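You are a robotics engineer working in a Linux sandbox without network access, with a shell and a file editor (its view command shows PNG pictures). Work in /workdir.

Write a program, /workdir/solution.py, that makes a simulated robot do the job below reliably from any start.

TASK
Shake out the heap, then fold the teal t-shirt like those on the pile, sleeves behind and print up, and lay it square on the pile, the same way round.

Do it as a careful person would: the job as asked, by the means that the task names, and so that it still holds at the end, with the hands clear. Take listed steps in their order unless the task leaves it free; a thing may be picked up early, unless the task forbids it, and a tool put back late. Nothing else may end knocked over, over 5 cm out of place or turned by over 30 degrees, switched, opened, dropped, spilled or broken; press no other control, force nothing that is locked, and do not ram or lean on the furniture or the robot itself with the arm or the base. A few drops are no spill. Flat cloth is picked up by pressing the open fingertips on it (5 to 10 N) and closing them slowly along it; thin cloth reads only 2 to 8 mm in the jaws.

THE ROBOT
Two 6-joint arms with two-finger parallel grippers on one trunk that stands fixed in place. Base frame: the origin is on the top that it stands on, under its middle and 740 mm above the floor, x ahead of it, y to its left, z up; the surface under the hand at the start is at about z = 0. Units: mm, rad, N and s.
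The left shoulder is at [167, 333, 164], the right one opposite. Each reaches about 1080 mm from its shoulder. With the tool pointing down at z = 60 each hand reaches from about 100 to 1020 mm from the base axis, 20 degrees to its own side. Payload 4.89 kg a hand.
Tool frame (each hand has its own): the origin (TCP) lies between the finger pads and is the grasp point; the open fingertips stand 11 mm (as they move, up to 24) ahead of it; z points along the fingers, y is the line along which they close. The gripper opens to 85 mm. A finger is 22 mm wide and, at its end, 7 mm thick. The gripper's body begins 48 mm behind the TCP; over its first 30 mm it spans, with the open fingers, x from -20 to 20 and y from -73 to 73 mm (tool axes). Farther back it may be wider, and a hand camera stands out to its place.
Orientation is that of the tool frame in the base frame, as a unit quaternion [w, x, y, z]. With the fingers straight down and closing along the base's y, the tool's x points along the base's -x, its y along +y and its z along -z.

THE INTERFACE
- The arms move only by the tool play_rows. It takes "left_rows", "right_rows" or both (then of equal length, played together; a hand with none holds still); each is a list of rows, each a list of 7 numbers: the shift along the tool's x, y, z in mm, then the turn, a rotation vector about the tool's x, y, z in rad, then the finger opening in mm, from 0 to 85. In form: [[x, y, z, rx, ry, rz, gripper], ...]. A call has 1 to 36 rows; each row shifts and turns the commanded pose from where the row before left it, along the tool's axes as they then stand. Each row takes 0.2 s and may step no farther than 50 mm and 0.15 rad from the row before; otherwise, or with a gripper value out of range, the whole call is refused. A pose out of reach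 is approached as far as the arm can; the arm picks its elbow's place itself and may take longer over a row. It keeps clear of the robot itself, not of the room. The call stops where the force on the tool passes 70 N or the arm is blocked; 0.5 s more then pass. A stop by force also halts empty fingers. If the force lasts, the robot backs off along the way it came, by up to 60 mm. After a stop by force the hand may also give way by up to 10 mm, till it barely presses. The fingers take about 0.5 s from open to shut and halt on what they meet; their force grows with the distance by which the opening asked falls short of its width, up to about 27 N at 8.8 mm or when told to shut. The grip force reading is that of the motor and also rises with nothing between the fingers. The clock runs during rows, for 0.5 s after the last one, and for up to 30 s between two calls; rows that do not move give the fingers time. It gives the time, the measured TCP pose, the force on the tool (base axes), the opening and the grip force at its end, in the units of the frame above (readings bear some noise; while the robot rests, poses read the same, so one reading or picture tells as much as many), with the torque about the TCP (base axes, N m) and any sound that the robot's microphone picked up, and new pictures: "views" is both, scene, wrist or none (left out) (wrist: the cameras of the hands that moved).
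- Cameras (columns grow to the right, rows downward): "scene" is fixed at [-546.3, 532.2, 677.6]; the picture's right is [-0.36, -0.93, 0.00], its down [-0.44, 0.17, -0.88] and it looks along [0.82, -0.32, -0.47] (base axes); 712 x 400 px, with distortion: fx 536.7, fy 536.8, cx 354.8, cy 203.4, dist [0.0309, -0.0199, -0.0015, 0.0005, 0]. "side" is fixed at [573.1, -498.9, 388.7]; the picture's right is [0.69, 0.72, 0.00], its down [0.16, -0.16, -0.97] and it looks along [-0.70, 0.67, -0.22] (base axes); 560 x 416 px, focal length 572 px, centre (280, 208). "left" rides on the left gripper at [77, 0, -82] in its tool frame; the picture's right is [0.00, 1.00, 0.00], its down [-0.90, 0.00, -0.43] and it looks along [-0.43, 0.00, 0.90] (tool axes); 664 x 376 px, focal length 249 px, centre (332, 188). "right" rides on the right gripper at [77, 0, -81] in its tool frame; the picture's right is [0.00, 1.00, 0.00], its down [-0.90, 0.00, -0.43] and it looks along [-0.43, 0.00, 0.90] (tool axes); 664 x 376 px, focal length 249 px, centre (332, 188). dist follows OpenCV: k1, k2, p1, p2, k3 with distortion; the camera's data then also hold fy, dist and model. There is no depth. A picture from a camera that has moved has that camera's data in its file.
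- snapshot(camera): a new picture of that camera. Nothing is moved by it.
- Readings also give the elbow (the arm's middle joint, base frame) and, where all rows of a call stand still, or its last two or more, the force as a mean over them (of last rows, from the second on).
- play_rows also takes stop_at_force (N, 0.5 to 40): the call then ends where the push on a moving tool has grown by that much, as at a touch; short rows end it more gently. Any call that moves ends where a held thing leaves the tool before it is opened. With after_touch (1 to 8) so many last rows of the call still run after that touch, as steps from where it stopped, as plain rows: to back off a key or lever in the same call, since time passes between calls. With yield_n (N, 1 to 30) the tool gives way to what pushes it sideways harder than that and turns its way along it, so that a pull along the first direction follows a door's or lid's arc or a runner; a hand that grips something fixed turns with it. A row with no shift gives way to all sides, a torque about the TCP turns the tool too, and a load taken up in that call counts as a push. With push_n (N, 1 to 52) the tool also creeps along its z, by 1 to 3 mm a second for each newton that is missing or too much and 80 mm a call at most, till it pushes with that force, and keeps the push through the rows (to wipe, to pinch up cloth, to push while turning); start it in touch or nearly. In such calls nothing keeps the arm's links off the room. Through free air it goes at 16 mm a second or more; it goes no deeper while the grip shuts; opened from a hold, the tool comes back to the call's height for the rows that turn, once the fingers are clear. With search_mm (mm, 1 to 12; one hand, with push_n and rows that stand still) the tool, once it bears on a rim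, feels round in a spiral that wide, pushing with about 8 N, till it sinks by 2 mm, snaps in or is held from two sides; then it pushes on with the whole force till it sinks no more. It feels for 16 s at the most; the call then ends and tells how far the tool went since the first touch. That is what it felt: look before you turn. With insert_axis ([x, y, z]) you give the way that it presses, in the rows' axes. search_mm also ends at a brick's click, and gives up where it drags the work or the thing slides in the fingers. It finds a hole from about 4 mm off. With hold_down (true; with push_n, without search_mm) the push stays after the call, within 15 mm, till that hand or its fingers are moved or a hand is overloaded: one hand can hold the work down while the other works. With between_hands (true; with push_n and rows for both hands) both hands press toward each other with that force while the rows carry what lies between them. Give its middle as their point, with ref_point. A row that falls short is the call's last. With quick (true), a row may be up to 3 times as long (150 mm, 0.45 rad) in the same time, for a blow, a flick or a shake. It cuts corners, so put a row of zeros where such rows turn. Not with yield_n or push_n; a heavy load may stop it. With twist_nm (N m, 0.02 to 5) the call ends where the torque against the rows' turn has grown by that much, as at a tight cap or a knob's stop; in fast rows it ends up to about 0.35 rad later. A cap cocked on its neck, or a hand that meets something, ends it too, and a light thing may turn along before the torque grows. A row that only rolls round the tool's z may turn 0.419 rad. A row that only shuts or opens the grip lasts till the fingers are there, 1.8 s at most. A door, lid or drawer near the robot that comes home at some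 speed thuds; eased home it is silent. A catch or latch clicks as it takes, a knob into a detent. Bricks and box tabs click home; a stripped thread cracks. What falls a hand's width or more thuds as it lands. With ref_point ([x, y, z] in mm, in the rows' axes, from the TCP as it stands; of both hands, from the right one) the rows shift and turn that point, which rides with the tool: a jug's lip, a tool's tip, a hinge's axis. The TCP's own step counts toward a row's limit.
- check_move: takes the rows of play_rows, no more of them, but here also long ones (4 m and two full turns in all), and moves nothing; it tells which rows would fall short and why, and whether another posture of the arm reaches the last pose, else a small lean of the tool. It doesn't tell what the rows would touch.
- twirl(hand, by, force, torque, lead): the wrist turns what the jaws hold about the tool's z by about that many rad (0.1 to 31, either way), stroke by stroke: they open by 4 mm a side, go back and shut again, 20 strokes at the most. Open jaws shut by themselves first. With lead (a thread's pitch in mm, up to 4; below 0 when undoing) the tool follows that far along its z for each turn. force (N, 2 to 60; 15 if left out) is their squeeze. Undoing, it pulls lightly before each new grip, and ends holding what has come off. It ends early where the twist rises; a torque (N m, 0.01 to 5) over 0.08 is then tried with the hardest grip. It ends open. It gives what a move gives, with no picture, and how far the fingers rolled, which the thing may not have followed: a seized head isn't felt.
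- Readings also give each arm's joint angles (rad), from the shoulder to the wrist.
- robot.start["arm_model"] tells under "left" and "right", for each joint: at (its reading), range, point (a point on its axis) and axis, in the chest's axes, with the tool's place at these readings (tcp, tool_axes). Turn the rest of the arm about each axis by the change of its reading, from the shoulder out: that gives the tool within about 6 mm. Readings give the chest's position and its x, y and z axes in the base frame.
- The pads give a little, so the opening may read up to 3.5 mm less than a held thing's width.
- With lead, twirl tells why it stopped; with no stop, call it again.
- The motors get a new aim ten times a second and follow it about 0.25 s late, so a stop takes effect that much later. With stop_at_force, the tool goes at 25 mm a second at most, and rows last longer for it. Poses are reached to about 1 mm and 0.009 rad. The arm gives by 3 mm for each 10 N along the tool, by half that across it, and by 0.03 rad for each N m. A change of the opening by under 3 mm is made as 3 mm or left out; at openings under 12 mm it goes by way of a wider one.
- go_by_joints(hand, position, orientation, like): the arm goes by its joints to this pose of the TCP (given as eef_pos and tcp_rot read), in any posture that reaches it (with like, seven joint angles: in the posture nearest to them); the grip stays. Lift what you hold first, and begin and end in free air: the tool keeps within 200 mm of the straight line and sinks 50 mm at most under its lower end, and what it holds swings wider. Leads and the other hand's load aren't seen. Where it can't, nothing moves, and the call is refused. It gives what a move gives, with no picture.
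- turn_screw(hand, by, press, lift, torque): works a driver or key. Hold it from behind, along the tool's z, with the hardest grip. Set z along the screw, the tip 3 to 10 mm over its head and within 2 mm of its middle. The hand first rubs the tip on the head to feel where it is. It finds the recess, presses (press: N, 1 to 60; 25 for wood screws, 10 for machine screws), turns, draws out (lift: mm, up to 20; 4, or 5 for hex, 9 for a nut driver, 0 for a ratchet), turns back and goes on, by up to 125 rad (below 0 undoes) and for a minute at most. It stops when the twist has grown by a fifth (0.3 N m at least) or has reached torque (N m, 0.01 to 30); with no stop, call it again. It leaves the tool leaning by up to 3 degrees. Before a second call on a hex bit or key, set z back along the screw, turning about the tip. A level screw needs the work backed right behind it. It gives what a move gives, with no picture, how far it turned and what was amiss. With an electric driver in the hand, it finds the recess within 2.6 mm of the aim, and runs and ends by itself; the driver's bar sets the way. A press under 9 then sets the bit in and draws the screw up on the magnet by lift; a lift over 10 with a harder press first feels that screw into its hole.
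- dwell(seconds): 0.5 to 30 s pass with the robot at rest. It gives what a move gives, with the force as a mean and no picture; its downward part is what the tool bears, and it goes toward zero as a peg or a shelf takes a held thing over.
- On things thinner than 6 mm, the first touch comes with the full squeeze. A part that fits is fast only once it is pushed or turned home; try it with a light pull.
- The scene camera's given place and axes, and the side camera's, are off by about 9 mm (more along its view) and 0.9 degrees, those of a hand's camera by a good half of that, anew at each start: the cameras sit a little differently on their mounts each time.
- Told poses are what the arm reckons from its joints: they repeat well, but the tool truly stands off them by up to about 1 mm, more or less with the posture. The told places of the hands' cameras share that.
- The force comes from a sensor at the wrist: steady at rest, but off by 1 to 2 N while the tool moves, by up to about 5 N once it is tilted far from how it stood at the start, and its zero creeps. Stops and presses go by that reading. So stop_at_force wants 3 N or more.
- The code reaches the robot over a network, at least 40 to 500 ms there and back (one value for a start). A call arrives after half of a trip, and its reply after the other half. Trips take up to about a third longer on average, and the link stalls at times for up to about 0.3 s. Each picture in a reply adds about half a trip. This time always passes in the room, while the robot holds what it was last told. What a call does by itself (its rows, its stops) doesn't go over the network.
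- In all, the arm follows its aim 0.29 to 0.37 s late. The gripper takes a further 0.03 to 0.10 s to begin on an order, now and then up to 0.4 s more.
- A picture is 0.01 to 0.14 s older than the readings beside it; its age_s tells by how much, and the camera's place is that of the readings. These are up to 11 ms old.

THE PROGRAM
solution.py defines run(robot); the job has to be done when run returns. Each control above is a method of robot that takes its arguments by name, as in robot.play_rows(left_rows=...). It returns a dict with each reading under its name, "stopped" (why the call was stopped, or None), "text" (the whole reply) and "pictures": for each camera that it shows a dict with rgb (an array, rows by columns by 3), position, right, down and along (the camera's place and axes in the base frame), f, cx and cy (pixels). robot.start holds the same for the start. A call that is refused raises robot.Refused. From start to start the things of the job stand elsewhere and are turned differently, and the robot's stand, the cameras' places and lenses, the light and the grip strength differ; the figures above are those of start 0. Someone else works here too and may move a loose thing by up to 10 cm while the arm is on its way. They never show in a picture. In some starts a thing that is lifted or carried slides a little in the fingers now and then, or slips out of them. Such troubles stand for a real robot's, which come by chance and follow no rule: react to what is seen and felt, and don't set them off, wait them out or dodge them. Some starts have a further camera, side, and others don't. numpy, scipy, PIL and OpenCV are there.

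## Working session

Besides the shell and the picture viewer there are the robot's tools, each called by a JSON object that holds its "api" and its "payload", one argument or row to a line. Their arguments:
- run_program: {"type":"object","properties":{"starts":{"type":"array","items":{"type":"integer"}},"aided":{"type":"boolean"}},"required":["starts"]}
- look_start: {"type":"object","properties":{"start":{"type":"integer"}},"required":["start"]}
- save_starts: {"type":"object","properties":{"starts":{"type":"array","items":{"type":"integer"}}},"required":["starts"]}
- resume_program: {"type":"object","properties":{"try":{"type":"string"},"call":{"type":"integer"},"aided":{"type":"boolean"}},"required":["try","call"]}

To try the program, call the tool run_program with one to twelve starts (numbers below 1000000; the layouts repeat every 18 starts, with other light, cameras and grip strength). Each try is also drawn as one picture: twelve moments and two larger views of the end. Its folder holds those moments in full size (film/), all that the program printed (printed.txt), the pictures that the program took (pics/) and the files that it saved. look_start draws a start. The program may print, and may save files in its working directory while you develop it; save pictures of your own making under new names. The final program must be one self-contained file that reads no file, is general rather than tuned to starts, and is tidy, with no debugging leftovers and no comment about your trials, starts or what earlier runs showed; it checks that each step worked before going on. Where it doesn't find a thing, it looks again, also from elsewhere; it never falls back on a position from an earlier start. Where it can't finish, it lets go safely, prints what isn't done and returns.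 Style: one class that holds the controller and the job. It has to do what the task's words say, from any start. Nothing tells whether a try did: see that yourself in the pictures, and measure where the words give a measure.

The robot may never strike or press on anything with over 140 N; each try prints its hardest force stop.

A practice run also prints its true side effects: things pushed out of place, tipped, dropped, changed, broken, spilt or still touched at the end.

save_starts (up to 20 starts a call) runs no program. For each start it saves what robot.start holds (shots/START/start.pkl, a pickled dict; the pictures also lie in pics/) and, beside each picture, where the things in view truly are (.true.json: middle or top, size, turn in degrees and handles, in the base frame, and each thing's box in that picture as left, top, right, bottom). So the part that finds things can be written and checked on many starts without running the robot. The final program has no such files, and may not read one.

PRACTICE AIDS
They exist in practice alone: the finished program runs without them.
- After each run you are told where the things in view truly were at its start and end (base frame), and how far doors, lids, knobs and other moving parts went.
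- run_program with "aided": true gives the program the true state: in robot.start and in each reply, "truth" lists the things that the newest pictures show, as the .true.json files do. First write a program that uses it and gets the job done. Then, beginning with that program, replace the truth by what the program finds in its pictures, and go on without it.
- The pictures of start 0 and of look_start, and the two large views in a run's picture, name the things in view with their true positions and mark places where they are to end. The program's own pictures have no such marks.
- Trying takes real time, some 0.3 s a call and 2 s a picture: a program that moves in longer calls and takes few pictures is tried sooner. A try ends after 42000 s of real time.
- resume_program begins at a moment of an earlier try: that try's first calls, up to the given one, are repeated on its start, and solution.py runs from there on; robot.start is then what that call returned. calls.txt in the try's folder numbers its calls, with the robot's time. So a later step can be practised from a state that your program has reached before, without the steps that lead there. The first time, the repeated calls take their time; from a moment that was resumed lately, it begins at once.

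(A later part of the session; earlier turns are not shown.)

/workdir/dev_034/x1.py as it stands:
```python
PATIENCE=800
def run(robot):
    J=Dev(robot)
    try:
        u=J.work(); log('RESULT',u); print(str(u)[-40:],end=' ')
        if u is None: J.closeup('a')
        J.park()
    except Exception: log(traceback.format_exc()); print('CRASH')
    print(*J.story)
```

```bash
cd /workdir; cat dev/c_shirt.py; cat dev/z_run.py; cat dev/dev.py; cat dev/x1.py dev/x7.py
```

```text
    # ------------------------------------------------------------------ making out the shirt

    def look(self):
        """The loose shirt as it now lies on the table."""
        pictures = []
        for x, reach, lean in ((450, 140, -9), (340, 190, -24), (520, 300, -9)):
            pair = self.photograph({h: (x, self.middle + reach * SIDE[h], 490, 0, lean, 0) for h in HANDS})
            if not pictures:
                self.follow_things(pair)
            pictures += pair.values()
            plan = self.merge(pictures, skip_hidden=True)
            blobs = self.blobs(plan.cloth)
            unseen = ~plan.seen & ~self.filled(self.box(self.pile, 90))
            if blobs and (self.distance(unseen)[blobs[0]] < 5).sum() < 12:
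                break
        if not blobs:
            raise Trouble("the shirt isn't to be seen")
        return self.describe(blobs[0], plan)

    def describe(self, mask, plan):
        depth = cv2.GaussianBlur(self.distance(mask) - self.distance(~mask), (0, 0), 1.5)
        slope = np.gradient(depth)
        red, teal = plan.colour[..., 0], plan.colour[..., 1:].mean(-1) + 0.02
        ink = (red > np.median(red[mask]) + 0.3) & (depth < -12)
        shade = np.log(teal / np.median(teal[mask])).clip(-0.4, 0.15) * (self.distance(ink) > 3)
        return SimpleNamespace(mask=mask, rim=self.outline(mask), cells=self.cells(mask), area=mask.sum() * CELL ** 2,
                               seen=plan.seen, ink=self.cells(ink), shade=shade, corners=self.corners(mask),
                               depth=depth, normal=(slope[0] + 1j * slope[1]) / np.maximum(np.hypot(*slope), 1e-6))

    @staticmethod
    def local(shirt, points):
        """Points as distance down from the neck's top and sideways from the middle line."""
        return (points - shirt.top) @ np.column_stack([shirt.down, across(shirt.down)])

    @staticmethod
    def world(shirt, points):
        return shirt.top + np.asarray(points) @ np.array([shirt.down, across(shirt.down)])

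    def landmark(self, shirt, which, side):
        return self.world(shirt, OUTLINE[which] * [1, side])

    @staticmethod
    def pattern(runs):
        """Points and normals, as complex numbers, along runs (side, first, last) of the flat shirt's outline."""
        points, normals = [], []
        for side, first, last in runs:
            for a, b in zip(OUTLINE[first:last], OUTLINE[first + 1:last + 1]):
                count = max(int(apart(a, b) / 9), 2)
                points += list((a + np.outer((np.arange(count) + 0.5) / count, b - a)) * [1, side])
                normals += [across(unit(b - a)) * [1, side]] * count
        return np.array(points) @ [1, 1j], np.array(normals) @ [1, 1j]

    def agreement(self, view, pattern, places, tolerance=7.0):
        """How much of the pattern lies on the cloth's outline at each place [x, y, turn], from 0 to 1."""
        turn = np.exp(1j * np.radians(places[:, 2:]))
        points = places[:, :1] + 1j * places[:, 1:2] + turn * pattern[0]
        points = np.stack([points.real, points.imag], -1)
        facing = np.maximum((self.lookup(view.normal, points) / (turn * pattern[1])).real, 0)
        return (np.exp(-(self.lookup(view.depth, points) / tolerance) ** 2) * facing ** 4).mean(1)

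    def match(self, view, runs, anchor, places):
        """The shirt's frame in which these runs fit the cloth's outline best, given rough places of one point."""
        points, normals = self.pattern(runs)
        steps, best = np.array(list(itertools.product((-1, 0, 1), repeat=3))), np.array(places, float)
        turn = 60 / np.abs(points - complex(*anchor)).mean()
        for size in (7, 5, 3.5, 2.5, 1.5, 1, 1):
            tries = (best[:, None] + steps * size * [1, 1, turn]).reshape(-1, 3)
            scores = self.agreement(view, (points - complex(*anchor), normals), tries, max(7, 2 * size))
            best = tries[np.argsort(-scores)[:4]]
        down = heading(best[0, 2])
        return SimpleNamespace(top=best[0, :2] - anchor[0] * down - anchor[1] * across(down), down=down, score=scores.max())

    def find_sleeves(self, view, hem):
        """The sleeves that lie flat, best first, each as the shirt's frame that it implies."""
        found = []
        for side, corner in itertools.product((1, -1), view.corners):
            places = [(*corner.point, bearing(corner.outward) - 100 * side + swing) for swing in (-15, 0, 15)]
            sleeve = self.match(view, [(side, SHOULDER, WAIST)], OUTLINE[CUFF] * [1, side], places)
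            on_hem = hem and hem.misfit < 18 and any(corner is other for other in hem.corners.values())
            if sleeve.score > (0.8 if on_hem else 0.7) and apart(corner.point, self.landmark(sleeve, CUFF, side)) < 30:
                sleeve.side, sleeve.cuff = side, corner
                found.append(sleeve)
        return sorted(found, key=lambda sleeve: -sleeve.score)

    def find_hem(self, view):
        """The shirt's frame by the two corners that look most like the hem's: a body apart, between straight edges."""
        off_rim, found = np.abs(view.depth), []
        for a, b in itertools.permutations(view.corners, 2):
            span, body, middle = apart(a.point, b.point), across(unit(b.point - a.point)), (a.point + b.point) / 2
            if abs(span - WIDTH) > 60 or not self.lookup(view.mask, middle + np.outer([50, 110, 170], body)).all():
                continue
            misfit = self.lookup(off_rim, np.linspace(a.point, b.point, 15)).mean() + abs(span - WIDTH + 5) / 8
            for corner in (a, b):
                misfit += min(self.lookup(off_rim, corner.point + np.outer(np.arange(20, 200, 15), heading(bearing(body) + swing))).mean()
                              + abs(swing) / 4 for swing in range(-24, 25, 3))
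            rank = misfit + 6 * (self.was_held(a) + self.was_held(b)) * (view.area < 140000)
            found.append(SimpleNamespace(top=middle + LENGTH * body, down=-body, corners={1: b, -1: a}, misfit=misfit, rank=rank))
        return min((hem for hem in found if hem.misfit < 28), key=lambda hem: hem.rank, default=None)

    def find_shirt(self, view, guesses):
        """The frame in which the flat shirt's whole outline fits the cloth best."""
        middle = np.array([LENGTH / 2, 0])
        return self.match(view, [(side, NAPE, HEM_MIDDLE) for side in (1, -1)], middle,
                          [(*self.world(guess, middle), bearing(guess.down)) for guess in guesses])

    def centred(self, view, shirt):
        """The frame shifted so that its middle line runs through the middles of the neck and of the waist."""
        u, v = self.local(shirt, view.rim).T
        peaks = []
        for side in (1, -1):
            off = side * v - OUTLINE[NECK, 1]
            depth = np.where(np.abs(off) < 30, u + 0.1 * np.abs(off) - 0.05 * off, LENGTH)
            peaks.append(v[depth < depth.min() + 2.5].mean())
        neck = self.world(shirt, (0, np.mean(peaks) * (94 < np.ptp(peaks) < 128)))
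        waist = self.world(shirt, np.mean([self.reach(view, shirt, (420, 0), (0, side)) for side in (1, -1)], 0))
        return SimpleNamespace(top=neck, down=unit(waist - neck))

    def misfit(self, view, shirt, left=300.0, right=300.0, length=LENGTH):
        """By how much (mm²) the cloth falls short of the shirt's outline, folded in to these limits, and exceeds it."""
        outline = np.vstack([OUTLINE, OUTLINE[::-1] * [1, -1]])
        flat = cv2.fillPoly(np.zeros(GRID_X.shape, np.uint8), [self.index(self.world(shirt, outline))[:, ::-1].astype(np.int32)], 1) > 0
        flat &= self.filled(self.world(shirt, [(-10, left), (length + 1, left), (length + 1, -right), (-10, -right)]))
        missing = self.local(shirt, self.cells(flat & view.seen & (view.depth > 8)))
        beyond = self.local(shirt, self.cells(view.mask & (self.distance(flat) > 12)))
        return SimpleNamespace(missing=len(missing) * CELL ** 2, missing_middle=(np.abs(missing[:, 1]) < 130).sum() * CELL ** 2,
                               excess=((beyond[:, 0] > 0) | (np.abs(beyond[:, 1]) > min(left, right))).sum() * CELL ** 2)

    def find_cuffs(self, view, shirt):
        """The outline's two points that lie farthest out to the sides, at the shoulders' end of the shirt."""
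        u, v = self.local(shirt, view.rim).T
        return {side: self.rim_point(view, view.rim[(side * v - 0.15 * u - 0.5 * np.maximum(u - 220, 0)).argmax()]) for side in (1, -1)}

    def find_flap(self, view, hem):
        """The flap that the shoulders form when a shirt has hung by its cuffs, or None if they aren't turned over so.

        It gives two points of the crease, and two of the flap's edge if that shows as a dark line on top.
        """
        depths = [self.reach(view, hem, (300, 90 * side), (-1, 0))[0] for side in (1, -1)]
        if min(depths) < 70 or max(depths) > 195 or np.ptp(depths) > 45:
            return None
        chest, waist = (self.world(hem, np.mean([self.reach(view, hem, (u, 0), (0, side)) for side in (1, -1)], 0)) for u in (290, 430))
        shirt = SimpleNamespace(top=waist - 430 * unit(waist - chest), down=unit(waist - chest))
        crease = {side: self.reach(view, shirt, (300, 100 * side), (-1, 0)) for side in (1, -1)}
        skew, edges, contrasts = (crease[1] - crease[-1])[0] / 200, {}, []
        for side, (depth, middle) in crease.items():
            lines = np.array(list(itertools.product(np.arange(2 * depth - 64, 2 * depth - 12, 2), np.arange(0.28, 0.62, 0.055) - 2 * side * skew)))
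            middle, out = middle - 170 * skew, np.arange(-28, 46, 2.0)
            points = np.stack(np.broadcast_arrays(lines[:, :1] - lines[:, 1:] * out, middle + side * out), -1)
            line, *beyond = (self.lookup(view.shade, self.world(shirt, points + [gap, 0])).mean(1) for gap in (0, 8, 13, 18))
            contrast = np.min(beyond, 0) - line
            edges[side] = self.world(shirt, (lines[contrast.argmax(), 0], middle))
            contrasts.append(contrast.max())
        bare = (np.abs(self.local(shirt, view.ink) - [np.mean(depths) + 42, 0]) < [14, 80]).all(1).sum() > 60
        return SimpleNamespace(crease={side: self.world(shirt, point) for side, point in crease.items()}, edges=edges,
                               on_top=np.mean(contrasts) > 0.075 and not bare)

    def print_up(self, view, shirt):
        """Whether some of the print shows where it would on a shirt that lies on its back."""
        u, v = self.local(shirt, view.ink).T
        return ((u > 150) & (u < 300) & (np.abs(v) < 120)).sum() > 15

    def was_held(self, corner):
        return any(apart(corner.point, place) < 60 for place in self.held)

    def rim_point(self, view, point):
        """The outline where it comes nearest to the point, the way out from there and the share of cloth round it."""
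        edge = view.rim[apart(view.rim, point).argmin()]
        near = view.cells[apart(view.cells, edge) < 45]
        return SimpleNamespace(point=edge, outward=unit(edge - near.mean(0)), share=len(near) * CELL ** 2 / (np.pi * 45 ** 2))

    def corner_near(self, view, point, within):
        corners = [corner for corner in view.corners if apart(corner.point, point) < within]
        return min(corners, key=lambda c: apart(c.point, point) + 250 * c.share, default=None)

    def reach(self, view, shirt, point, way, width=8.0):
        """Where the cloth ends on the line through a point along `way`; all three in the shirt's frame."""
        offset, way = self.local(shirt, view.cells) - point, np.array(way, float)
        band = offset[np.abs(offset @ across(way)) < width] @ way
        if len(band) < 20:
            raise Trouble("the cloth doesn't lie where it should")
        return point + (np.sort(band)[-int(width / CELL)] + CELL / 2) * way


def run(robot):
    folder = ShirtFolder(robot)
    undone = folder.work()
    folder.park()
    print(f"Not done: {undone}." if undone else "The shirt lies folded on the pile.")


# =========================== development only ===========================
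import os, time, pickle, traceback, glob
START = int(os.getcwd().split('start')[-1].split('_')[0]) if 'start' in os.getcwd() else -1
def log(*a):
    with open('log.txt','a') as f: print(*[np.round(x,1).tolist() if isinstance(x,(np.ndarray,float)) else x for x in a],file=f)
class Dev(ShirtFolder):
    T0=time.time(); k=0
    def __init__(self,robot):
        super().__init__(robot); self.label=''; self.last=[]; self.marks=[]; self.story=[]
    def truth(self):
        for t in self.state.get('truth',[]):
            if t['name']=='teal t-shirt': return t
    def send(self,**call):
        super().send(**call); L=self.state
        log('#%d t=%.1f w=%d'%(self.robot._n-1,L['time_s'],time.time()-self.T0),(L['stopped'] or '').split(';')[0][:40],*[f"{h[0]}:{self.pose(h)[:6].round(1).tolist()} F{L[h+'_ft_force']} M{L[h+'_torque']} g{L[h+'_grip_width']}".replace(', ',',').replace('.0,',',') for h in HANDS],*[l[:140] for l in L['text'].split('\n') if 'reach' in l or 'sound' in l or 'leant' in l])
        t=self.truth()
        if t: log('   T',*[str(np.round(x).astype(int).tolist()).replace(', ',',') for x in (t['own_corners'],t['neck'])],t['lies_open'],t['top_z'])
    def photograph(self,goals):
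        p=super().photograph(goals); self.last+=list(p.values()); return p
    def dump(self,label,**extra):
        self.k+=1
        pics=[dict(rgb=p.rgb,position=p.place,right=p.axes[:,0],down=p.axes[:,1],along=p.axes[:,2],f=p.f,cx=p.centre[0],cy=p.centre[1],shoulders=p.shoulders) for p in self.last[-6:]]
        keep={k:v for k,v in vars(self).items() if k not in ('robot','state','last','free','clutter','seen')}; keep['clutter']=np.packbits(self.clutter)
        pickle.dump(dict(pics=pics,truth=self.state.get('truth'),call=self.robot._n-1,label=label,self=keep,**extra),open('look%02d.pkl'%self.k,'wb')); log('dump',self.k,label); self.last=[]
    def note(self,**extra):
        f='look%02d.pkl'%self.k
        if os.path.exists(f):
            d=pickle.load(open(f,'rb'))
            for k,v in extra.items(): d[k]=d.get(k,[])+v
            pickle.dump(d,open(f,'wb'))
    def restore(self,f):
        d=pickle.load(open(f,'rb')); vars(self).update(d['self']); self.clutter=np.unpackbits(self.clutter)[:GRID_X.size].reshape(GRID_X.shape)>0
        self.map_table(); return d
    def look(self):
        self.last=[]; v=super().look(); self.dump(self.label,mask=np.packbits(v.mask),ink=v.ink); t=self.truth() or {}
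        log('LOOK area',v.area,'open',t.get('lies_open'),'top',t.get('top_z'),'ink',len(v.ink)); return v
    def pinch(self,plan,*a,**k):
        log('PINCH',*[(h,p.round().astype(int).tolist()) for h,p in plan.grasps.items()]); self.note(marks=[p[:2] for p in plan.grasps.values()]); super().pinch(plan,*a,**k)
    def recover(self,t):
        log('TROUBLE',str(t) if isinstance(t,Trouble) else traceback.format_exc()); print('T:',str(t)[:24],end='|'); self.label+='!'; self.story.append('!'); self.held=[]; self.let_go()
    def find_hem(self,v):
        h=super().find_hem(v); log('hem',h and (round(h.misfit),h.top.round().tolist(),round(bearing(h.down)))); return h
    def find_sleeves(self,v,h):
        s=super().find_sleeves(v,h); log('sleeves',[(x.side,round(x.score,2),x.cuff.point.tolist()) for x in s]); return s
    def find_shirt(self,v,g):
        s=super().find_shirt(v,g); log('shirt',s.top,round(bearing(s.down)),round(s.score,2))
        if s.score>0.45: self.note(lines=[self.world(s,np.vstack([OUTLINE,OUTLINE[::-1]*[1,-1]]))])
        self.frame=s; return s
    def misfit(self,v,s,**k):
        o=super().misfit(v,s,**k); log('misfit',list(k),o.missing,o.missing_middle,o.excess)
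        if k: log('edges',*[[round(self.reach(v,s,np.array([u,0]),np.array([0,side]))[1]) for u in (40,120,200,350,450) if u<k.get('length',500)] for side in (1,-1)])
        if 'length' in k:
            b=self.rectangle(v.mask,s.down); t=self.truth(); log('block',b.length,b.width,round(b.fill,2),*([self.local(s,np.array(t['own_corners'])[:,:2]),self.local(s,np.array(t['neck'][:2])),t['top_z']] if t else []))
        return o
    def find_flap(self,v,h):
        f=super().find_flap(v,h); log('flap',f and (bool(f.on_top),[self.local(h,p).round().tolist() for p in (*f.crease.values(),*f.edges.values())]),'up',self.print_up(v,h)); return f
    def least_lean(self,*a):
        self.L=super().least_lean(*a); log('LEAN',self.L); return self.L
    def lay_track(self,ends,go,length,**k):
        t=super().lay_track(ends,go,length,**k); self.ran=round(apart(t['left'][0],t['left'][-1])); self.info=getattr(self,'info','')+' w%d t%d z%d,%d'%(apart(ends['left'],ends['right'])-apart(t['left'][-3],t['right'][-3]),apart(t['left'][-3],t['left'][-2])/.85,t['left'][-3][Z],t['right'][-3][Z]); log('run',self.ran,'of',round(length),self.info[self.info.rfind(' w'):]); return t
    def permitted(self,t):
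        ok=super().permitted(t)
        if not ok: log('NOT PERMITTED')
        return ok
    def choose_site(J):
        super().choose_site(); p=J.pile; log('pile',p.centre,bearing(p.axis),p.length,p.width,p.top,'wall',J.wall,'site',J.site.top,bearing(J.site.down),'middle',J.middle)
    def view_top(self):
        self.last=[]
        try: return super().view_top()
        finally: self.dump('end',lines=[self.box(self.pile)])
    def view_block(self,near):
        b=super().view_block(near); p=self.pile
        if p and b:
            P=SimpleNamespace(top=p.centre,down=p.axis)
            log('placing rise',b.top-p.top,'printed %.2f fill %.2f'%(b.printed/p.printed,b.fill),'ext',np.percentile(self.local(P,b.cells),(0.3,99.7),axis=0).T.round().ravel(),'mark',self.local(P,b.mark),'turn',wrap(bearing(b.axis)-bearing(p.axis)))
        return b
    def closeup(J,tag):
        p=J.pile; J.last=[]
        e=p.centre-95*p.axis+(p.width/2)*across(p.axis)
        pics=J.photograph({"right": (p.centre[X] + 50, p.centre[Y]-10, 260, 0, -14, 0),"left": (e[X] + 100, e[Y] + 120, 80, -10, 0, -40)})
        for h,q in pics.items(): cv2.imwrite(f'{tag}_{h}.png',q.rgb[...,::-1])
        t=J.truth(); P=SimpleNamespace(top=p.centre,down=p.axis)
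        if t: log('END',tag,'top',t['top_z'],'corners',J.local(P,np.array(t['corners'])[:,:2]),[c[2] for c in t['corners']],'hem',J.local(P,np.array(t['own_corners'])[:2,:2]),'neck',J.local(P,np.array(t['neck'][:2])),t['neck'][2])
def _wrap(name,short):
    def f(self,*a,**k):
        log('>>',name); self.label=short; r=getattr(ShirtFolder,name)(self,*a,**k)
        if r is not False: self.story.append(short)
        return r
    setattr(Dev,name,f)
for _n,_s in (('draw_out','shake'),('open_further','open'),('lay_by_cuffs','cuffs'),('lay_by_diagonal','diag'),('unfold','unfold'),('fold_side','fold'),('fold_half','half'),('put_on_pile','pile'),('draw_taut','taut')): _wrap(_n,_s)
PATIENCE=480
LEAST_TAIL=40 if START//18%2 else 30
def run(robot):
    J=Dev(robot)
    try:
        u=J.work(); log('RESULT',u); print(str(u)[-40:],end=' ')
        if u is None: J.closeup('a')
        J.park()
    except Exception: log(traceback.format_exc()); print('CRASH')
    print(*J.story)
def status(J,tag):
    J.last=[]; J.view_block(J.pile.centre); J.dump('end',lines=[J.box(J.pile)]); J.closeup(tag)
def stroke(J,u,by,force=3):
    p=J.pile; ax=p.axis
    tr={h:[[*(p.centre+u*ax+SIDE[h]*66*across(ax)),p.top+z,bearing(ax)-90*SIDE[h],0,0,14] for z in (42,8)] for h in HANDS}
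    tr=J.ease(tr); J.travel({h:t[0] for h,t in tr.items()})
    J.play({h:[J.vary(t[0],z=p.top+8)] for h,t in tr.items()},step=4,turn=8,check=False,stop_at_force=force)
    J.play({h:[J.vary(q,(*(ax*by*k),z)) for k,z in ((0.2,0.5),(1,0.5),(1.03,8),(1.03,40))] for h,q in J.poses().items()},step=16,turn=8,check=False)
def run(robot):
    J=Dev(robot); J.restore('/workdir/runs/026_start113/look13.pkl'); J.grip={h:0 for h in HANDS}; J.gripping=HANDS
    go=-J.pile.axis
    ends={'left':np.array([292,-273.2,J.pile.top+21,-86.8,*(25*go),0]),'right':np.array([296,-428.4,J.pile.top+21,92.9,*(25*go),0])}
    tracks=J.lay_track(ends,go,205,drag=15,tail=45)
    J.play({h:t[1:] for h,t in tracks.items()},step=42,turn=12)
    J.smooth_off(go); J.let_go(); J.closeup('a'); J.square_up(); J.closeup('b')
    J.park()
```

```bash
cd /workdir; sed -n 1,240p dev/d_job.py
```

```text
    # ------------------------------------------------------------------ shaking out and spreading

    def shake(self, hands):
        high = {h: self.pose(h) for h in hands}
        self.play({h: [self.vary(high[h], (0, 0, dz)) for dz in (-115, 0, -115, 0)] for h in hands}, step=149, check=False)
        self.check_hold()

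    def shake_out(self, view):
        """Shakes out a bunched shirt by the corner that juts out most, or by another if that has been tried."""
        centre, whim = view.cells.mean(0), 0.01 * self.repeats("shake") ** 2
        corners = sorted(view.corners, key=lambda c: c.share - 0.0012 * apart(c.point, centre) + 0.2 * self.was_held(c) + whim * self.random.normal())
        rim = [self.rim_point(view, point) for point in view.rim[::max(len(view.rim) // 8, 1)]]
        return self.draw_out([self.corner_spot(corner, 17, 45) for corner in corners + rim])

    def draw_out(self, spots):
        """Lifts the shirt at the first of these spots that is in reach, shakes it and draws it out across the table."""

        def sequel(shut, spot_of):
            (hand, grasp), = shut.items()
            yaw = grasp[YAW] + 0.6 * wrap(90 * SIDE[hand] - bearing(spot_of[hand].outward))
            return {hand: [self.vary(grasp, (0, 0, 60)), [max(grasp[X], 330), grasp[Y], 300, grasp[YAW], 0, 0, 0], *self.trail(hand, yaw)]}

        plan = next(filter(None, (self.plan_grasp([spot], sequel) for spot in spots)), None)
        if plan is None:
            return False
        (hand, track), = plan.tracks.items()
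        self.pinch(plan)
        self.play({hand: track[:3]}, step=90)
        self.shake([hand])
        self.play({hand: track[3:]}, step=70)
        self.held = [self.pose(hand)[:2]]
        self.release({hand: np.array([0.0, 8 * SIDE[hand]])})
        return True

    def lay_out(self, view, corners, end=None, go=(1.0, 0.0), length=470.0, sided=False):
        """Lifts the shirt by two corners, shakes it and lays it down, drawing it along `go` till they are at `end`.

        If `sided`, the first corner comes to lie on the left of `go`. Returns False if this is out of reach.
        """
        spots, go = [self.corner_spot(corner) for corner in corners], np.array(go)
        end = np.array([min(self.wall - 65, 680), self.middle]) if end is None else end
        line = across(go) if go[X] > 0.5 else -across(go)
        start, span = (spots[0].point + spots[1].point) / 2, apart(spots[0].point, spots[1].point)
        centre = np.array([np.clip(end[X] - 240 * go[X], 400, 450), end[Y] - 160 * go[Y]])

        def sequel(shut, spot_of):
            first, last = wrap(bearing(spot_of["left"].point - spot_of["right"].point), 90), wrap(bearing(line), 90)
            if abs(first - 90) > 125 or (sided and spot_of["left" if go[X] > 0.5 else "right"] is not spots[0]):
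                return None
            tracks = {h: [self.vary(shut[h], z=60)] for h in HANDS}
            for hand, grasp in shut.items():
                twist = 0.8 * wrap(first + 90 * (1 - SIDE[hand]) - bearing(spot_of[hand].outward))
                for part, z in ((0.15, 190), (0.4, 330), (0.7, 440), (1, 510)):
                    place = start + (centre - start) * part + SIDE[hand] * span / 2 * heading(first + (last - first) * part)
                    tracks[hand].append([*place, z, grasp[YAW] + (last - first + twist) * part, *grasp[LEAN] * (1 - part), 0])
                tracks[hand].append([*(place + end - centre), self.clutter_top + 20, tracks[hand][-1][YAW], 0, 0, 0])
            return tracks

        plan = self.plan_grasp(spots, sequel)
        if plan is None:
            return False
        self.pinch(plan)
        self.play({h: track[:-1] for h, track in plan.tracks.items()}, step=80)
        self.check_hold()
        self.span = self.stretch(line)
        self.shake(HANDS)
        ends = {h: np.array([*(end + SIDE[h] * (self.span - 13) / 2 * line), 12, plan.tracks[h][-1][YAW], 0, 0, 0]) for h in HANDS}
        # Cloth that is let go while stretched snaps back and curls up, so the hands close in at the end.
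        tracks = self.lay_track(ends, go, length, drag=40, tail=70, give=11)
        if any(track[-3][Z] > self.clutter_top for track in tracks.values()):
            self.play({h: track[:-2] for h, track in tracks.items()}, step=48)
            self.play({h: track[-2:] for h, track in tracks.items()}, step=6, turn=8, stop_at_force=10)
        else:
            self.play(tracks, step=62)
        self.held = [self.pose(h)[:2] for h in HANDS]
        self.release({h: 14 * unit(go + SIDE[h] * line * np.clip(self.lookup(self.free, place) / 14 - 2, -1, 0.7))
                      for h, place in zip(HANDS, self.held)})
        return True

    def stretch(self, line):
        """Draws the hands apart till the cloth between them is taut, and returns how far apart they are."""
        now = self.poses()
        for reach in np.arange((620 - apart(now["left"], now["right"])) / 2, 5, -20):
            tracks = {h: [self.vary(now[h], SIDE[h] * reach * line)] for h in HANDS}
            if self.clearance(self.complete(tracks)) > -5:
                self.play(tracks, step=10, turn=8, check=False, stop_at_force=3)
                break
        self.check_hold()
        return apart(self.pose("left"), self.pose("right"))

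    def lay_track(self, ends, go, length, drag, tail, give=0.0):
        """Waypoints that let hanging cloth down, bottom first, and draw it along `go` till the hands are at `ends`.

        The last `tail` mm are flat, but a hand that passes near other things keeps above them, closes in as far
        as they demand and comes down steeply. At the very end each hand has closed in by `give` at least.
        """
        top, inward = min(self.pose(h)[Z] - ends[h][Z] for h in HANDS), unit(ends["right"][:2] - ends["left"][:2])
        backs = np.arange(0, 135, 5)
        lanes = {h: np.minimum.accumulate(self.lookup(self.free, ends[h][:2] - np.outer(backs, go))) for h in HANDS}
        hurdles = {h: self.clutter_top + 20 - ends[h][Z] for h in HANDS if lanes[h][-1] < 26 and ends[h][Z] < self.clutter_top}
        tail = min([tail] + [1.25 * backs[lanes[h] > 14].max(initial=35) for h in hurdles])
        insets = {h: np.clip(([14, 21, 21] - np.interp([0.8 * tail, 0.15 * tail, 0], backs, lanes[h])) * (h in hurdles), [0, 0, give], 45) for h in HANDS}
        for short, slack in sorted(itertools.product((0, 0.04, 0.08, 0.13, 0.2, 0.3, 0.45), (0, 12, 30, 60)), key=lambda pair: 100 * pair[0] + pair[1]):
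            run, tracks = length + drag - length * short, {}
            for hand in HANDS:
                first, last = np.array([run, min(length + 3, run + 50, top)]), np.array([tail, hurdles.get(hand, 0.45 * tail)])
                stations = [(run, top), *(first + (last - first) * part for part in (0, 0.3, 0.65, 1)), 0.15 * last]
                track = [self.vary(ends[hand], (*(SIDE[hand] * slack * inward - go * back), up)) for back, up in stations]
                for pose in track * bool(give):
                    pose[:2] += SIDE[hand] * inward * max(210 - apart(pose, self.base[hand]), 0)
                tracks[hand] = track + [self.vary(ends[hand], SIDE[hand] * slack * inward)]
                for pose, inset in zip(tracks[hand][-3:], insets[hand]):
                    pose[:2] += SIDE[hand] * inward * max(inset - slack, 0)
            tracks = self.ease(tracks)
            if self.clearance(self.complete(tracks)) > -3 and self.permitted(tracks):
                return tracks
        raise Trouble("no room to lay the shirt down")

    def open_further(self, view):
        """Lays the shirt out by the two corners that promise to open it most."""
        bunched, ranked = view.area < 80000, []
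        for a, b in itertools.combinations(view.corners, 2):
            span = apart(a.point, b.point)
            share = ((view.cells - a.point) @ across(b.point - a.point) > 0).mean()
            score = min(span, 600 if bunched else 380) / 200 - 4 * (a.share + b.share) + 0.12 * self.random.normal()
            score -= (1.0 if bunched else 4.0) * min(share, 1 - share) + 0.2 * (self.was_held(a) + self.was_held(b))
            if span > 170 and not (self.was_held(a) and self.was_held(b)):
                ranked.append((score, a, b))
        return any(self.lay_out(view, pair) for _, *pair in sorted(ranked, key=lambda entry: -entry[0])[:5])

    def lay_by_diagonal(self, view, hem):
        """Hangs the shirt up by its better cuff and a corner of the hem, so that the other sleeve falls free."""
        cuffs = self.find_cuffs(view, hem)
        side = min(cuffs, key=lambda side: apart(cuffs[side].point, self.landmark(hem, CUFF, side)) + 400 * cuffs[side].share)
        return any(self.lay_out(view, [cuffs[a * side], hem.corners[b * side]]) for a, b in ((1, -1), (1, 1), (-1, 1)))

    def lay_by_cuffs(self, view, cuffs, flip, face_up):
        """Hangs the shirt up by both cuffs and lays it down again; the flap comes on top if it is turned over as `flip` says.

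        It goes to the site if it then lies on its front and the arms can turn it that far. Else it is laid
        crosswise, from where either hand can take either cuff.
        """
        middle = np.array([min(self.wall - 50, 720) - OUTLINE[CUFF, 1], self.middle])
        crosswise = [(middle + 135 * heading(angle), heading(angle), turn) for turn in (flip, not flip) for angle in (-90, 90)]
        if face_up == flip:
            self.choose_site()
            self.tried_sites.append(self.site)
            straight = self.world(self.site, (138, 0)), -self.site.down, flip
        else:
            straight = np.array([min(self.wall - 168, 605), self.middle]), heading(0), flip
        return any(self.lay_out(view, [cuffs[1], cuffs[-1]][::1 if turn else -1], end, go, 365, sided=True)
                   for end, go, turn in [straight] + crosswise)

    def lay_by_sleeve(self, view, sleeve):
        """Takes the shirt by the cuff of a flat sleeve and by whatever lies where the other cuff should."""
        place = self.landmark(sleeve, CUFF, -sleeve.side)
        cuffs = {sleeve.side: sleeve.cuff, -sleeve.side: self.corner_near(view, place, 130) or self.rim_point(view, place)}
        return apart(cuffs[1].point, cuffs[-1].point) > 300 and self.lay_by_cuffs(view, cuffs, True, self.print_up(view, sleeve))

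    def unfold(self, flap):
        """Turns the flap of the shoulders, which lies on top of the body, forward onto the table."""
        down = across(unit(flap.crease[-1] - flap.crease[1]))
        spots = [self.edge_spot(edge - 3 * down, down, 1, 26, beyond=0.0, floor=3 * LAYER) for edge in flap.edges.values()]
        return self.fold(spots, [spot.point - down * (2 * (spot.point - flap.crease[1]) @ down + 15) for spot in spots], 10, wipe=19)

    def remedies(self, view, sleeves, hem):
        """Steps, best first, that bring the shirt nearer to lying flat on its front at the site."""
        if hem:
            cuffs, flap, face_up = self.find_cuffs(view, hem), self.find_flap(view, hem), self.print_up(view, hem)
            on_top = bool(flap and flap.on_top)
            if min(side * self.local(hem, cuff.point)[1] for side, cuff in cuffs.items()) > 228:
                if on_top and (face_up or self.at_site(hem)):
                    yield "unfold", partial(self.unfold, flap)
                yield "cuffs", partial(self.lay_by_cuffs, view, cuffs, not on_top, face_up)
        for sleeve in sleeves:
            yield "cuffs", partial(self.lay_by_sleeve, view, sleeve)
        if hem:
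            yield "diagonal", partial(self.lay_by_diagonal, view, hem)
        if view.area > 60000 or apart(view.rim[::8, None], view.rim).max() > 330 or len(self.held) == 1:
            yield "open", partial(self.open_further, view)
        yield "shake", partial(self.shake_out, view)

    def repeats(self, name):
        """How often in a row this step has been tried; unfolding doesn't break a row of others."""
        steps = [step for step in self.history if step == name or step != "unfold"]
        return len(list(itertools.takewhile(name.__eq__, reversed(steps))))

    def improve(self, view, sleeves, hem):
        """Does the best step that is in reach and hasn't been tried too often; the heap is shaken out first."""
        limits = {"unfold": 3, "cuffs": 6 if self.span > CUFF_SPAN else 2, "diagonal": 2, "open": 3, "shake": 99}
        for name, step in self.remedies(view, sleeves, hem):
            if self.repeats(name) < limits[name] and (self.history or name == "shake"):
                self.history.append(name)
                if step():
                    return
                self.history.pop()
        raise Trouble("the shirt lies out of reach")

    def at_site(self, shirt):
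        return apart(self.world(shirt, (240, 0)), self.world(self.site, (240, 0))) < 60 and shirt.down @ self.site.down > 0.95

    def lies_ready(self, view, shirt):
        off = self.misfit(view, shirt)
        flat = off.missing < 9000 and off.missing_middle < 2200 and off.excess < 3500
        return flat and self.at_site(shirt) and not self.print_up(view, shirt)

    def spread(self):
        """Works on the shirt till it lies smooth on its front at the site; returns how it then lies."""
        mishaps = 0
        while self.has_time() and mishaps < 6:
            view = self.look()
            try:
                hem = self.find_hem(view)
                sleeves = self.find_sleeves(view, hem)
                if sleeves or hem:
                    shirt = self.find_shirt(view, sleeves + [hem] * bool(hem))
                    if self.lies_ready(view, shirt) and not self.repeats("fold"):
                        self.history.append("fold")
                        return view, self.centred(view, shirt)
                self.improve(view, sleeves, hem)
                mishaps = 0
            except MISHAPS as trouble:
                mishaps += 1
                self.recover(trouble)
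        raise Trouble("the shirt could not be spread out")

    # ------------------------------------------------------------------ folding

    def fold(self, spots, targets, drop, wipe=16.0):
        """Pinches at the two spots and carries each over, in an arch, to its target. Returns False if this is out of reach."""

        def sequel(shut, spot_of):
            tracks = {}
            for hand, grasp in shut.items():
                which = int(spot_of[hand] is spots[1])
                trip, away = targets[which] - spots[which].point, unit(spots[which].point - spots[1 - which].point)
                tracks[hand] = []
                for part, rise in ((0.04, 0.2), (0.27, 0.62), (0.5, 0.8), (0.73, 0.62), (0.93, 0.22), (1, 0)):
                    place = grasp[:2] + trip * part + 2 * away * min(1, 3 * rise)
```

```bash
cd /workdir; sed -n 240,460p dev/d_job.py
```

```text
                    place = grasp[:2] + trip * part + 2 * away * min(1, 3 * rise)
                    z = grasp[Z] + 3 + (drop - 3 - grasp[Z]) * part + rise * np.linalg.norm(trip) / 2
                    tracks[hand].append([*place, z, grasp[YAW], *(grasp[LEAN] * (1 - part) - unit(trip) * 20 * part), 0])
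            return tracks

        plan = self.plan_grasp(spots, sequel)
        if plan is None:
            return False
        self.pinch(plan)
        self.play(plan.tracks, step=42, turn=12)
        self.check_hold()
        self.release({h: wipe * unit(targets[0] - spots[0].point) for h in HANDS})
        return True

    def fold_side(self, view, shirt, side):
        """Folds one side of the shirt, sleeve and all, onto its back, a little narrower towards the hem.

        Where other things leave the fingers no room at the very edge, they pinch farther in.
        """
        u, v = (self.local(shirt, view.rim) * [1, side]).T
        cuff, hem, outward, choices = u[(v - 0.2 * u).argmax()], u[(v + 1.5 * u).argmax()], side * across(shirt.down), []
        for places, insets in (((cuff + 14, cuff + 36, cuff + 58), (0, 12, 24, 36)), ((hem - 22, hem - 50), (0, 10, 20))):
            edges = [self.world(shirt, self.reach(view, shirt, (place, 0), (0, side))) for place in places]
            spots = [self.edge_spot(edge - inset * outward, outward, 2, 26 - min(inset / 2, 8)) for inset in insets for edge in edges]
            choices.append([spot for spot in spots if any(len(self.grasp_options(h, spot)[0]) for h in HANDS)][:4])
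        for spots in itertools.product(*choices):
            targets = [self.world(shirt, self.local(shirt, spot.point) * [1, -1] + [0, side * (self.pile.width - less)])
                       for spot, less in zip(spots, (6, 25))]
            if self.fold(spots, targets, 14):
                return True
        return False

    def end_spots(self, view, shirt, layers, depth):
        """Where to take the folded shirt at the two corners that lie farthest from the collar."""
        u = np.percentile(self.local(shirt, view.cells)[:, 0], 80)
        sides = [self.reach(view, shirt, (u, 0), (0, side), 16)[1] - 24 * side for side in (1, -1)]
        return [self.edge_spot(self.world(shirt, self.reach(view, shirt, (u, v), (1, 0))), shirt.down, layers, depth) for v in sides]

    def fold_half(self, view, shirt):
        """Folds the hem up onto the shoulders; near the wall the hands stand more upright, as for fewer layers."""
        u, v = self.local(shirt, [spot.point for spot in self.end_spots(view, shirt, 4, 30)]).T
        chest = np.mean([self.reach(view, shirt, (150, 0), (0, side), 16)[1] for side in (1, -1)])
        targets = self.world(shirt, np.column_stack([12 + np.clip(u.mean() - u, -6, 6), chest + 1.04 * (v - v.mean())]))
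        return any(self.fold(self.end_spots(view, shirt, layers, 30), targets, 20) for layers in (4, 3, 2))

    def persist(self, step, view, shirt, limits):
        """Does a step on the shirt, trying again as long as a failed try leaves it lying as it was."""
        before = self.misfit(view, shirt, **limits)
        for tries_left in (2, 1, 0):
            try:
                if step(view, shirt):
                    return
                raise Trouble("the shirt lies out of reach")
            except Trouble as trouble:
                self.recover(trouble)
                view = self.look()
                off = self.misfit(view, shirt, **limits)
                if not tries_left or off.missing_middle > before.missing_middle + 1500 or off.missing > 10000 or off.excess > 4000:
                    raise

    def fold_and_stack(self, view, shirt):
        """Folds both sides in and the hem up, checking the outline after each fold, and lays the shirt on the pile."""
        half, limits, flat = self.pile.width / 2 - 2, {}, self.misfit(view, shirt)
        for step, limit in ((partial(self.fold_side, side=1), {"left": half}), (partial(self.fold_side, side=-1), {"right": half}),
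                            (self.fold_half, {"length": LENGTH / 2 - 12})):
            self.persist(step, view, shirt, limits)
            view = self.look()
            limits.update(limit)
            off = self.misfit(view, shirt, **limits)
            if off.missing_middle > 3000 + flat.missing_middle / 2 or off.excess > (4000 if len(limits) < 2 else 2000):
                raise Trouble("a fold has come out askew")
        self.measure_pile(self.pile.centre)
        self.map_table()
        self.persist(self.put_on_pile, view, shirt, limits)

    # ------------------------------------------------------------------ stacking

    def put_on_pile(self, view, shirt):
        """Lifts the folded shirt by its fold and lays it on the pile, print up. Returns False if this is out of reach."""
        pile = self.pile
        spots = self.end_spots(view, shirt, 8, 36)
        block = self.rectangle(view.mask, shirt.down)
        start, span = (spots[0].point + spots[1].point) / 2, apart(spots[0].point, spots[1].point)
        inward, go = across(unit(spots[0].point - spots[1].point)), -pile.axis
        inset, aside = (block.centre - start) @ np.column_stack([inward, across(inward)])
        turn = wrap(bearing(go) + bearing(-block.axis) - 2 * bearing(inward))
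        turned = heading(bearing(inward) + turn)
        # The last stroke draws the shirt along a little, and it must not come to touch an arm's foot.
        short = 5 + np.clip(105 - min(apart(self.box(pile), foot).min() for foot in self.base.values()), 0, 8)
        end, length = pile.centre + (inset - short) * turned - aside * across(turned), inset + block.length / 2
        high, lean, span = pile.top + length + 45, self.least_lean(end + 25 * go, span), span - 3

        def sequel(shut, spot_of):
            first = wrap(bearing(spot_of["left"].point - spot_of["right"].point), 90)
            lifted, over = start + inward * length * 0.7, end - go * length * 0.6
            stations = [(start + inward * 12, 45, 0, 0), ((start + lifted) / 2, high * 0.55, 0, 0.3), (lifted, high, 0, 0.6),
                        ((lifted + over) / 2, high, 0.5, 0.8), (over, high, 1, 1), (end, pile.top + 21, 1, 1)]
            return {h: [[*(place + SIDE[h] * span / 2 * heading(first + turn * part)), z, grasp[YAW] + turn * part,
                         *(grasp[LEAN] * (1 - tilt) + lean * go * tilt), 0] for place, z, part, tilt in stations]
                    for h, grasp in shut.items()}

        plan = self.plan_grasp(spots, sequel)
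        if plan is None:
            return False
        self.pinch(plan)
        self.play({h: track[:3] for h, track in plan.tracks.items()}, step=55, turn=14)
        self.check_hold()
        self.play({h: track[3:4] for h, track in plan.tracks.items()}, step=55, turn=14)
        ends = {h: np.array([*track[-1][:YAW], plan.grasps[h][YAW] + turn, *(lean * go), 0]) for h, track in plan.tracks.items()}
        tracks = self.lay_track(ends, go, length, drag=15, tail=45)
        self.play({h: track[:1] for h, track in tracks.items()}, step=55, turn=14)
        self.check_hold()
        self.play({h: track[1:] for h, track in tracks.items()}, step=42, turn=12)
        with suppress(Trouble):
            self.smooth_off(go)
        self.let_go()
        return True

    def least_lean(self, place, span):
        """How far the fingers of both hands have to point towards the pile's folded end for the arms to have room there."""
        axis, leans = self.pile.axis, np.arange(-20, 31, 5)
        poses = {h: np.array([[*(place + SIDE[h] * span / 2 * across(axis)), self.pile.top + 30, bearing(axis) - 90 * SIDE[h], *(-lean * axis), 30]
                              for lean in leans]) for h in HANDS}
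        return leans[np.argmax(np.minimum(self.room(poses).min(0), 0) - leans / 2)]

    def smooth_off(self, go):
        """Opens the fingers and strokes them off over the fold, which takes out the groove that they leave."""
        tracks = {h: [] for h in HANDS}
        for (hand, pose), (way, z) in itertools.product(self.poses().items(), ((4, 18), (11, 16), (21, 16), (30, 19), (26, 42))):
            lean, waypoint = pose[LEAN] @ go, self.vary(pose, go * way, grip=self.width(hand) + 20)
            waypoint[LEAN] += go * (lean * way / 100 if lean > 0 else -lean * min(way / 13, 1))
            waypoint[Z] = self.pile.top + z + np.abs(self.rotations(waypoint)[0, Z, :2]) @ [10, waypoint[GRIP] / 2 + 4]
            tracks[hand].append(waypoint)
        self.play(self.ease(tracks, wanted=2), step=45, turn=8, check=False)

    def view_top(self):
        """The shirt on top of the pile, with its cells and the error in its print's place in the pile's frame."""
        pile, top = self.pile, self.view_block(self.pile.centre)
        if top is None or top.top - pile.top < 8 or top.printed < 0.7 * pile.printed:
            raise Trouble("the shirt doesn't lie on the pile with its print up")
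        frame = SimpleNamespace(top=pile.centre, down=pile.axis)
        top.cells, top.shift = self.local(frame, top.cells), self.local(frame, top.mark) - [pile.length / 2 - PRINT_DEPTH, 0]
        return top

    def draw_taut(self, place, way):
        """Sets the fingertips lightly on the shirt, `place` beyond the pile's middle, and draws them by `way` towards the collar."""
        pile = self.pile
        above = self.ease({h: [[*(pile.centre + place * pile.axis + 66 * SIDE[h] * across(pile.axis)), pile.top + 48,
                                bearing(pile.axis) - 90 * SIDE[h], 0, 0, 14]] for h in HANDS})
        self.travel({h: track[0] for h, track in above.items()})
        self.touch_down({h: self.vary(track[0], z=pile.top + 9) for h, track in above.items()}, 3)
        self.play({h: [self.vary(pose, (*pile.axis * way * part, z)) for part, z in ((0.5, 0), (1, 0), (1.1, 8), (1.1, 45))]
                   for h, pose in self.poses().items()}, step=30, turn=8, check=False)

    def square_up(self):
        """Draws the shirt's collar level with the pile's edge, and makes sure that the shirt lies square with the pile."""
        pile, top = self.pile, self.view_top()
        for places in ((-35, 60), (60,)):
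            short = pile.length / 2 + 7 - np.percentile(top.cells[:, 0], 99.7)
            short = np.clip(-top.shift[0] - 3, short, short + 5)
            if short > 3.5:
                for place in places:
                    self.draw_taut(place, min(short + 7, 15))
                top = self.view_top()
        overhang = np.percentile(np.abs(top.cells), 99.7, axis=0) - [pile.length / 2, pile.width / 2]
        if overhang.max() > 22 or np.abs(top.shift).max() > 23 or top.fill < 0.88 or abs(wrap(bearing(top.axis) - bearing(pile.axis))) > 9:
            raise Trouble("the shirt doesn't lie square on the pile")

    def clear_pile(self):
        """Draws the shirt off the pile if it lies there."""
        pile = self.pile
        for first in (-40, 10, -70):
            top = self.view_block(pile.centre)
            if top and top.top - pile.top < 10 and abs(top.printed / pile.printed - 1) < 0.25:
                return
            places = [SimpleNamespace(point=pile.centre + (first + way) * pile.axis, outward=pile.axis) for way in (0, 30, 60)]
            try:
                self.draw_out([self.corner_spot(place, 0, 50, self.clutter_top + 10) for place in places])
            except Trouble as trouble:
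                self.recover(trouble)

    # ------------------------------------------------------------------ the job

    def has_time(self, needed=0.0):
        return self.state["time_s"] + needed < PATIENCE

    def recover(self, trouble):
        print("Trying again:", trouble)
        self.held = []
        self.let_go()

    def work(self):
        """Does the job, beginning anew where a step has gone wrong; returns what isn't done, if anything."""
        for _ in range(8):
            try:
                if self.site is None:
                    self.survey()
                else:
                    self.clear_pile()
                self.fold_and_stack(*self.spread())
                self.square_up()
                return None
            except MISHAPS as trouble:
                undone = f"the shirt doesn't lie folded on the pile ({trouble})"
                self.recover(trouble)
                if not self.has_time(150):
                    break
        return undone

    def park(self):
        try:
            self.travel({h: track[0] for h, track in self.ease({h: [self.rest(h)] for h in HANDS}).items()})
        except Trouble as trouble:
            print("The hands stay where they are:", trouble)
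```

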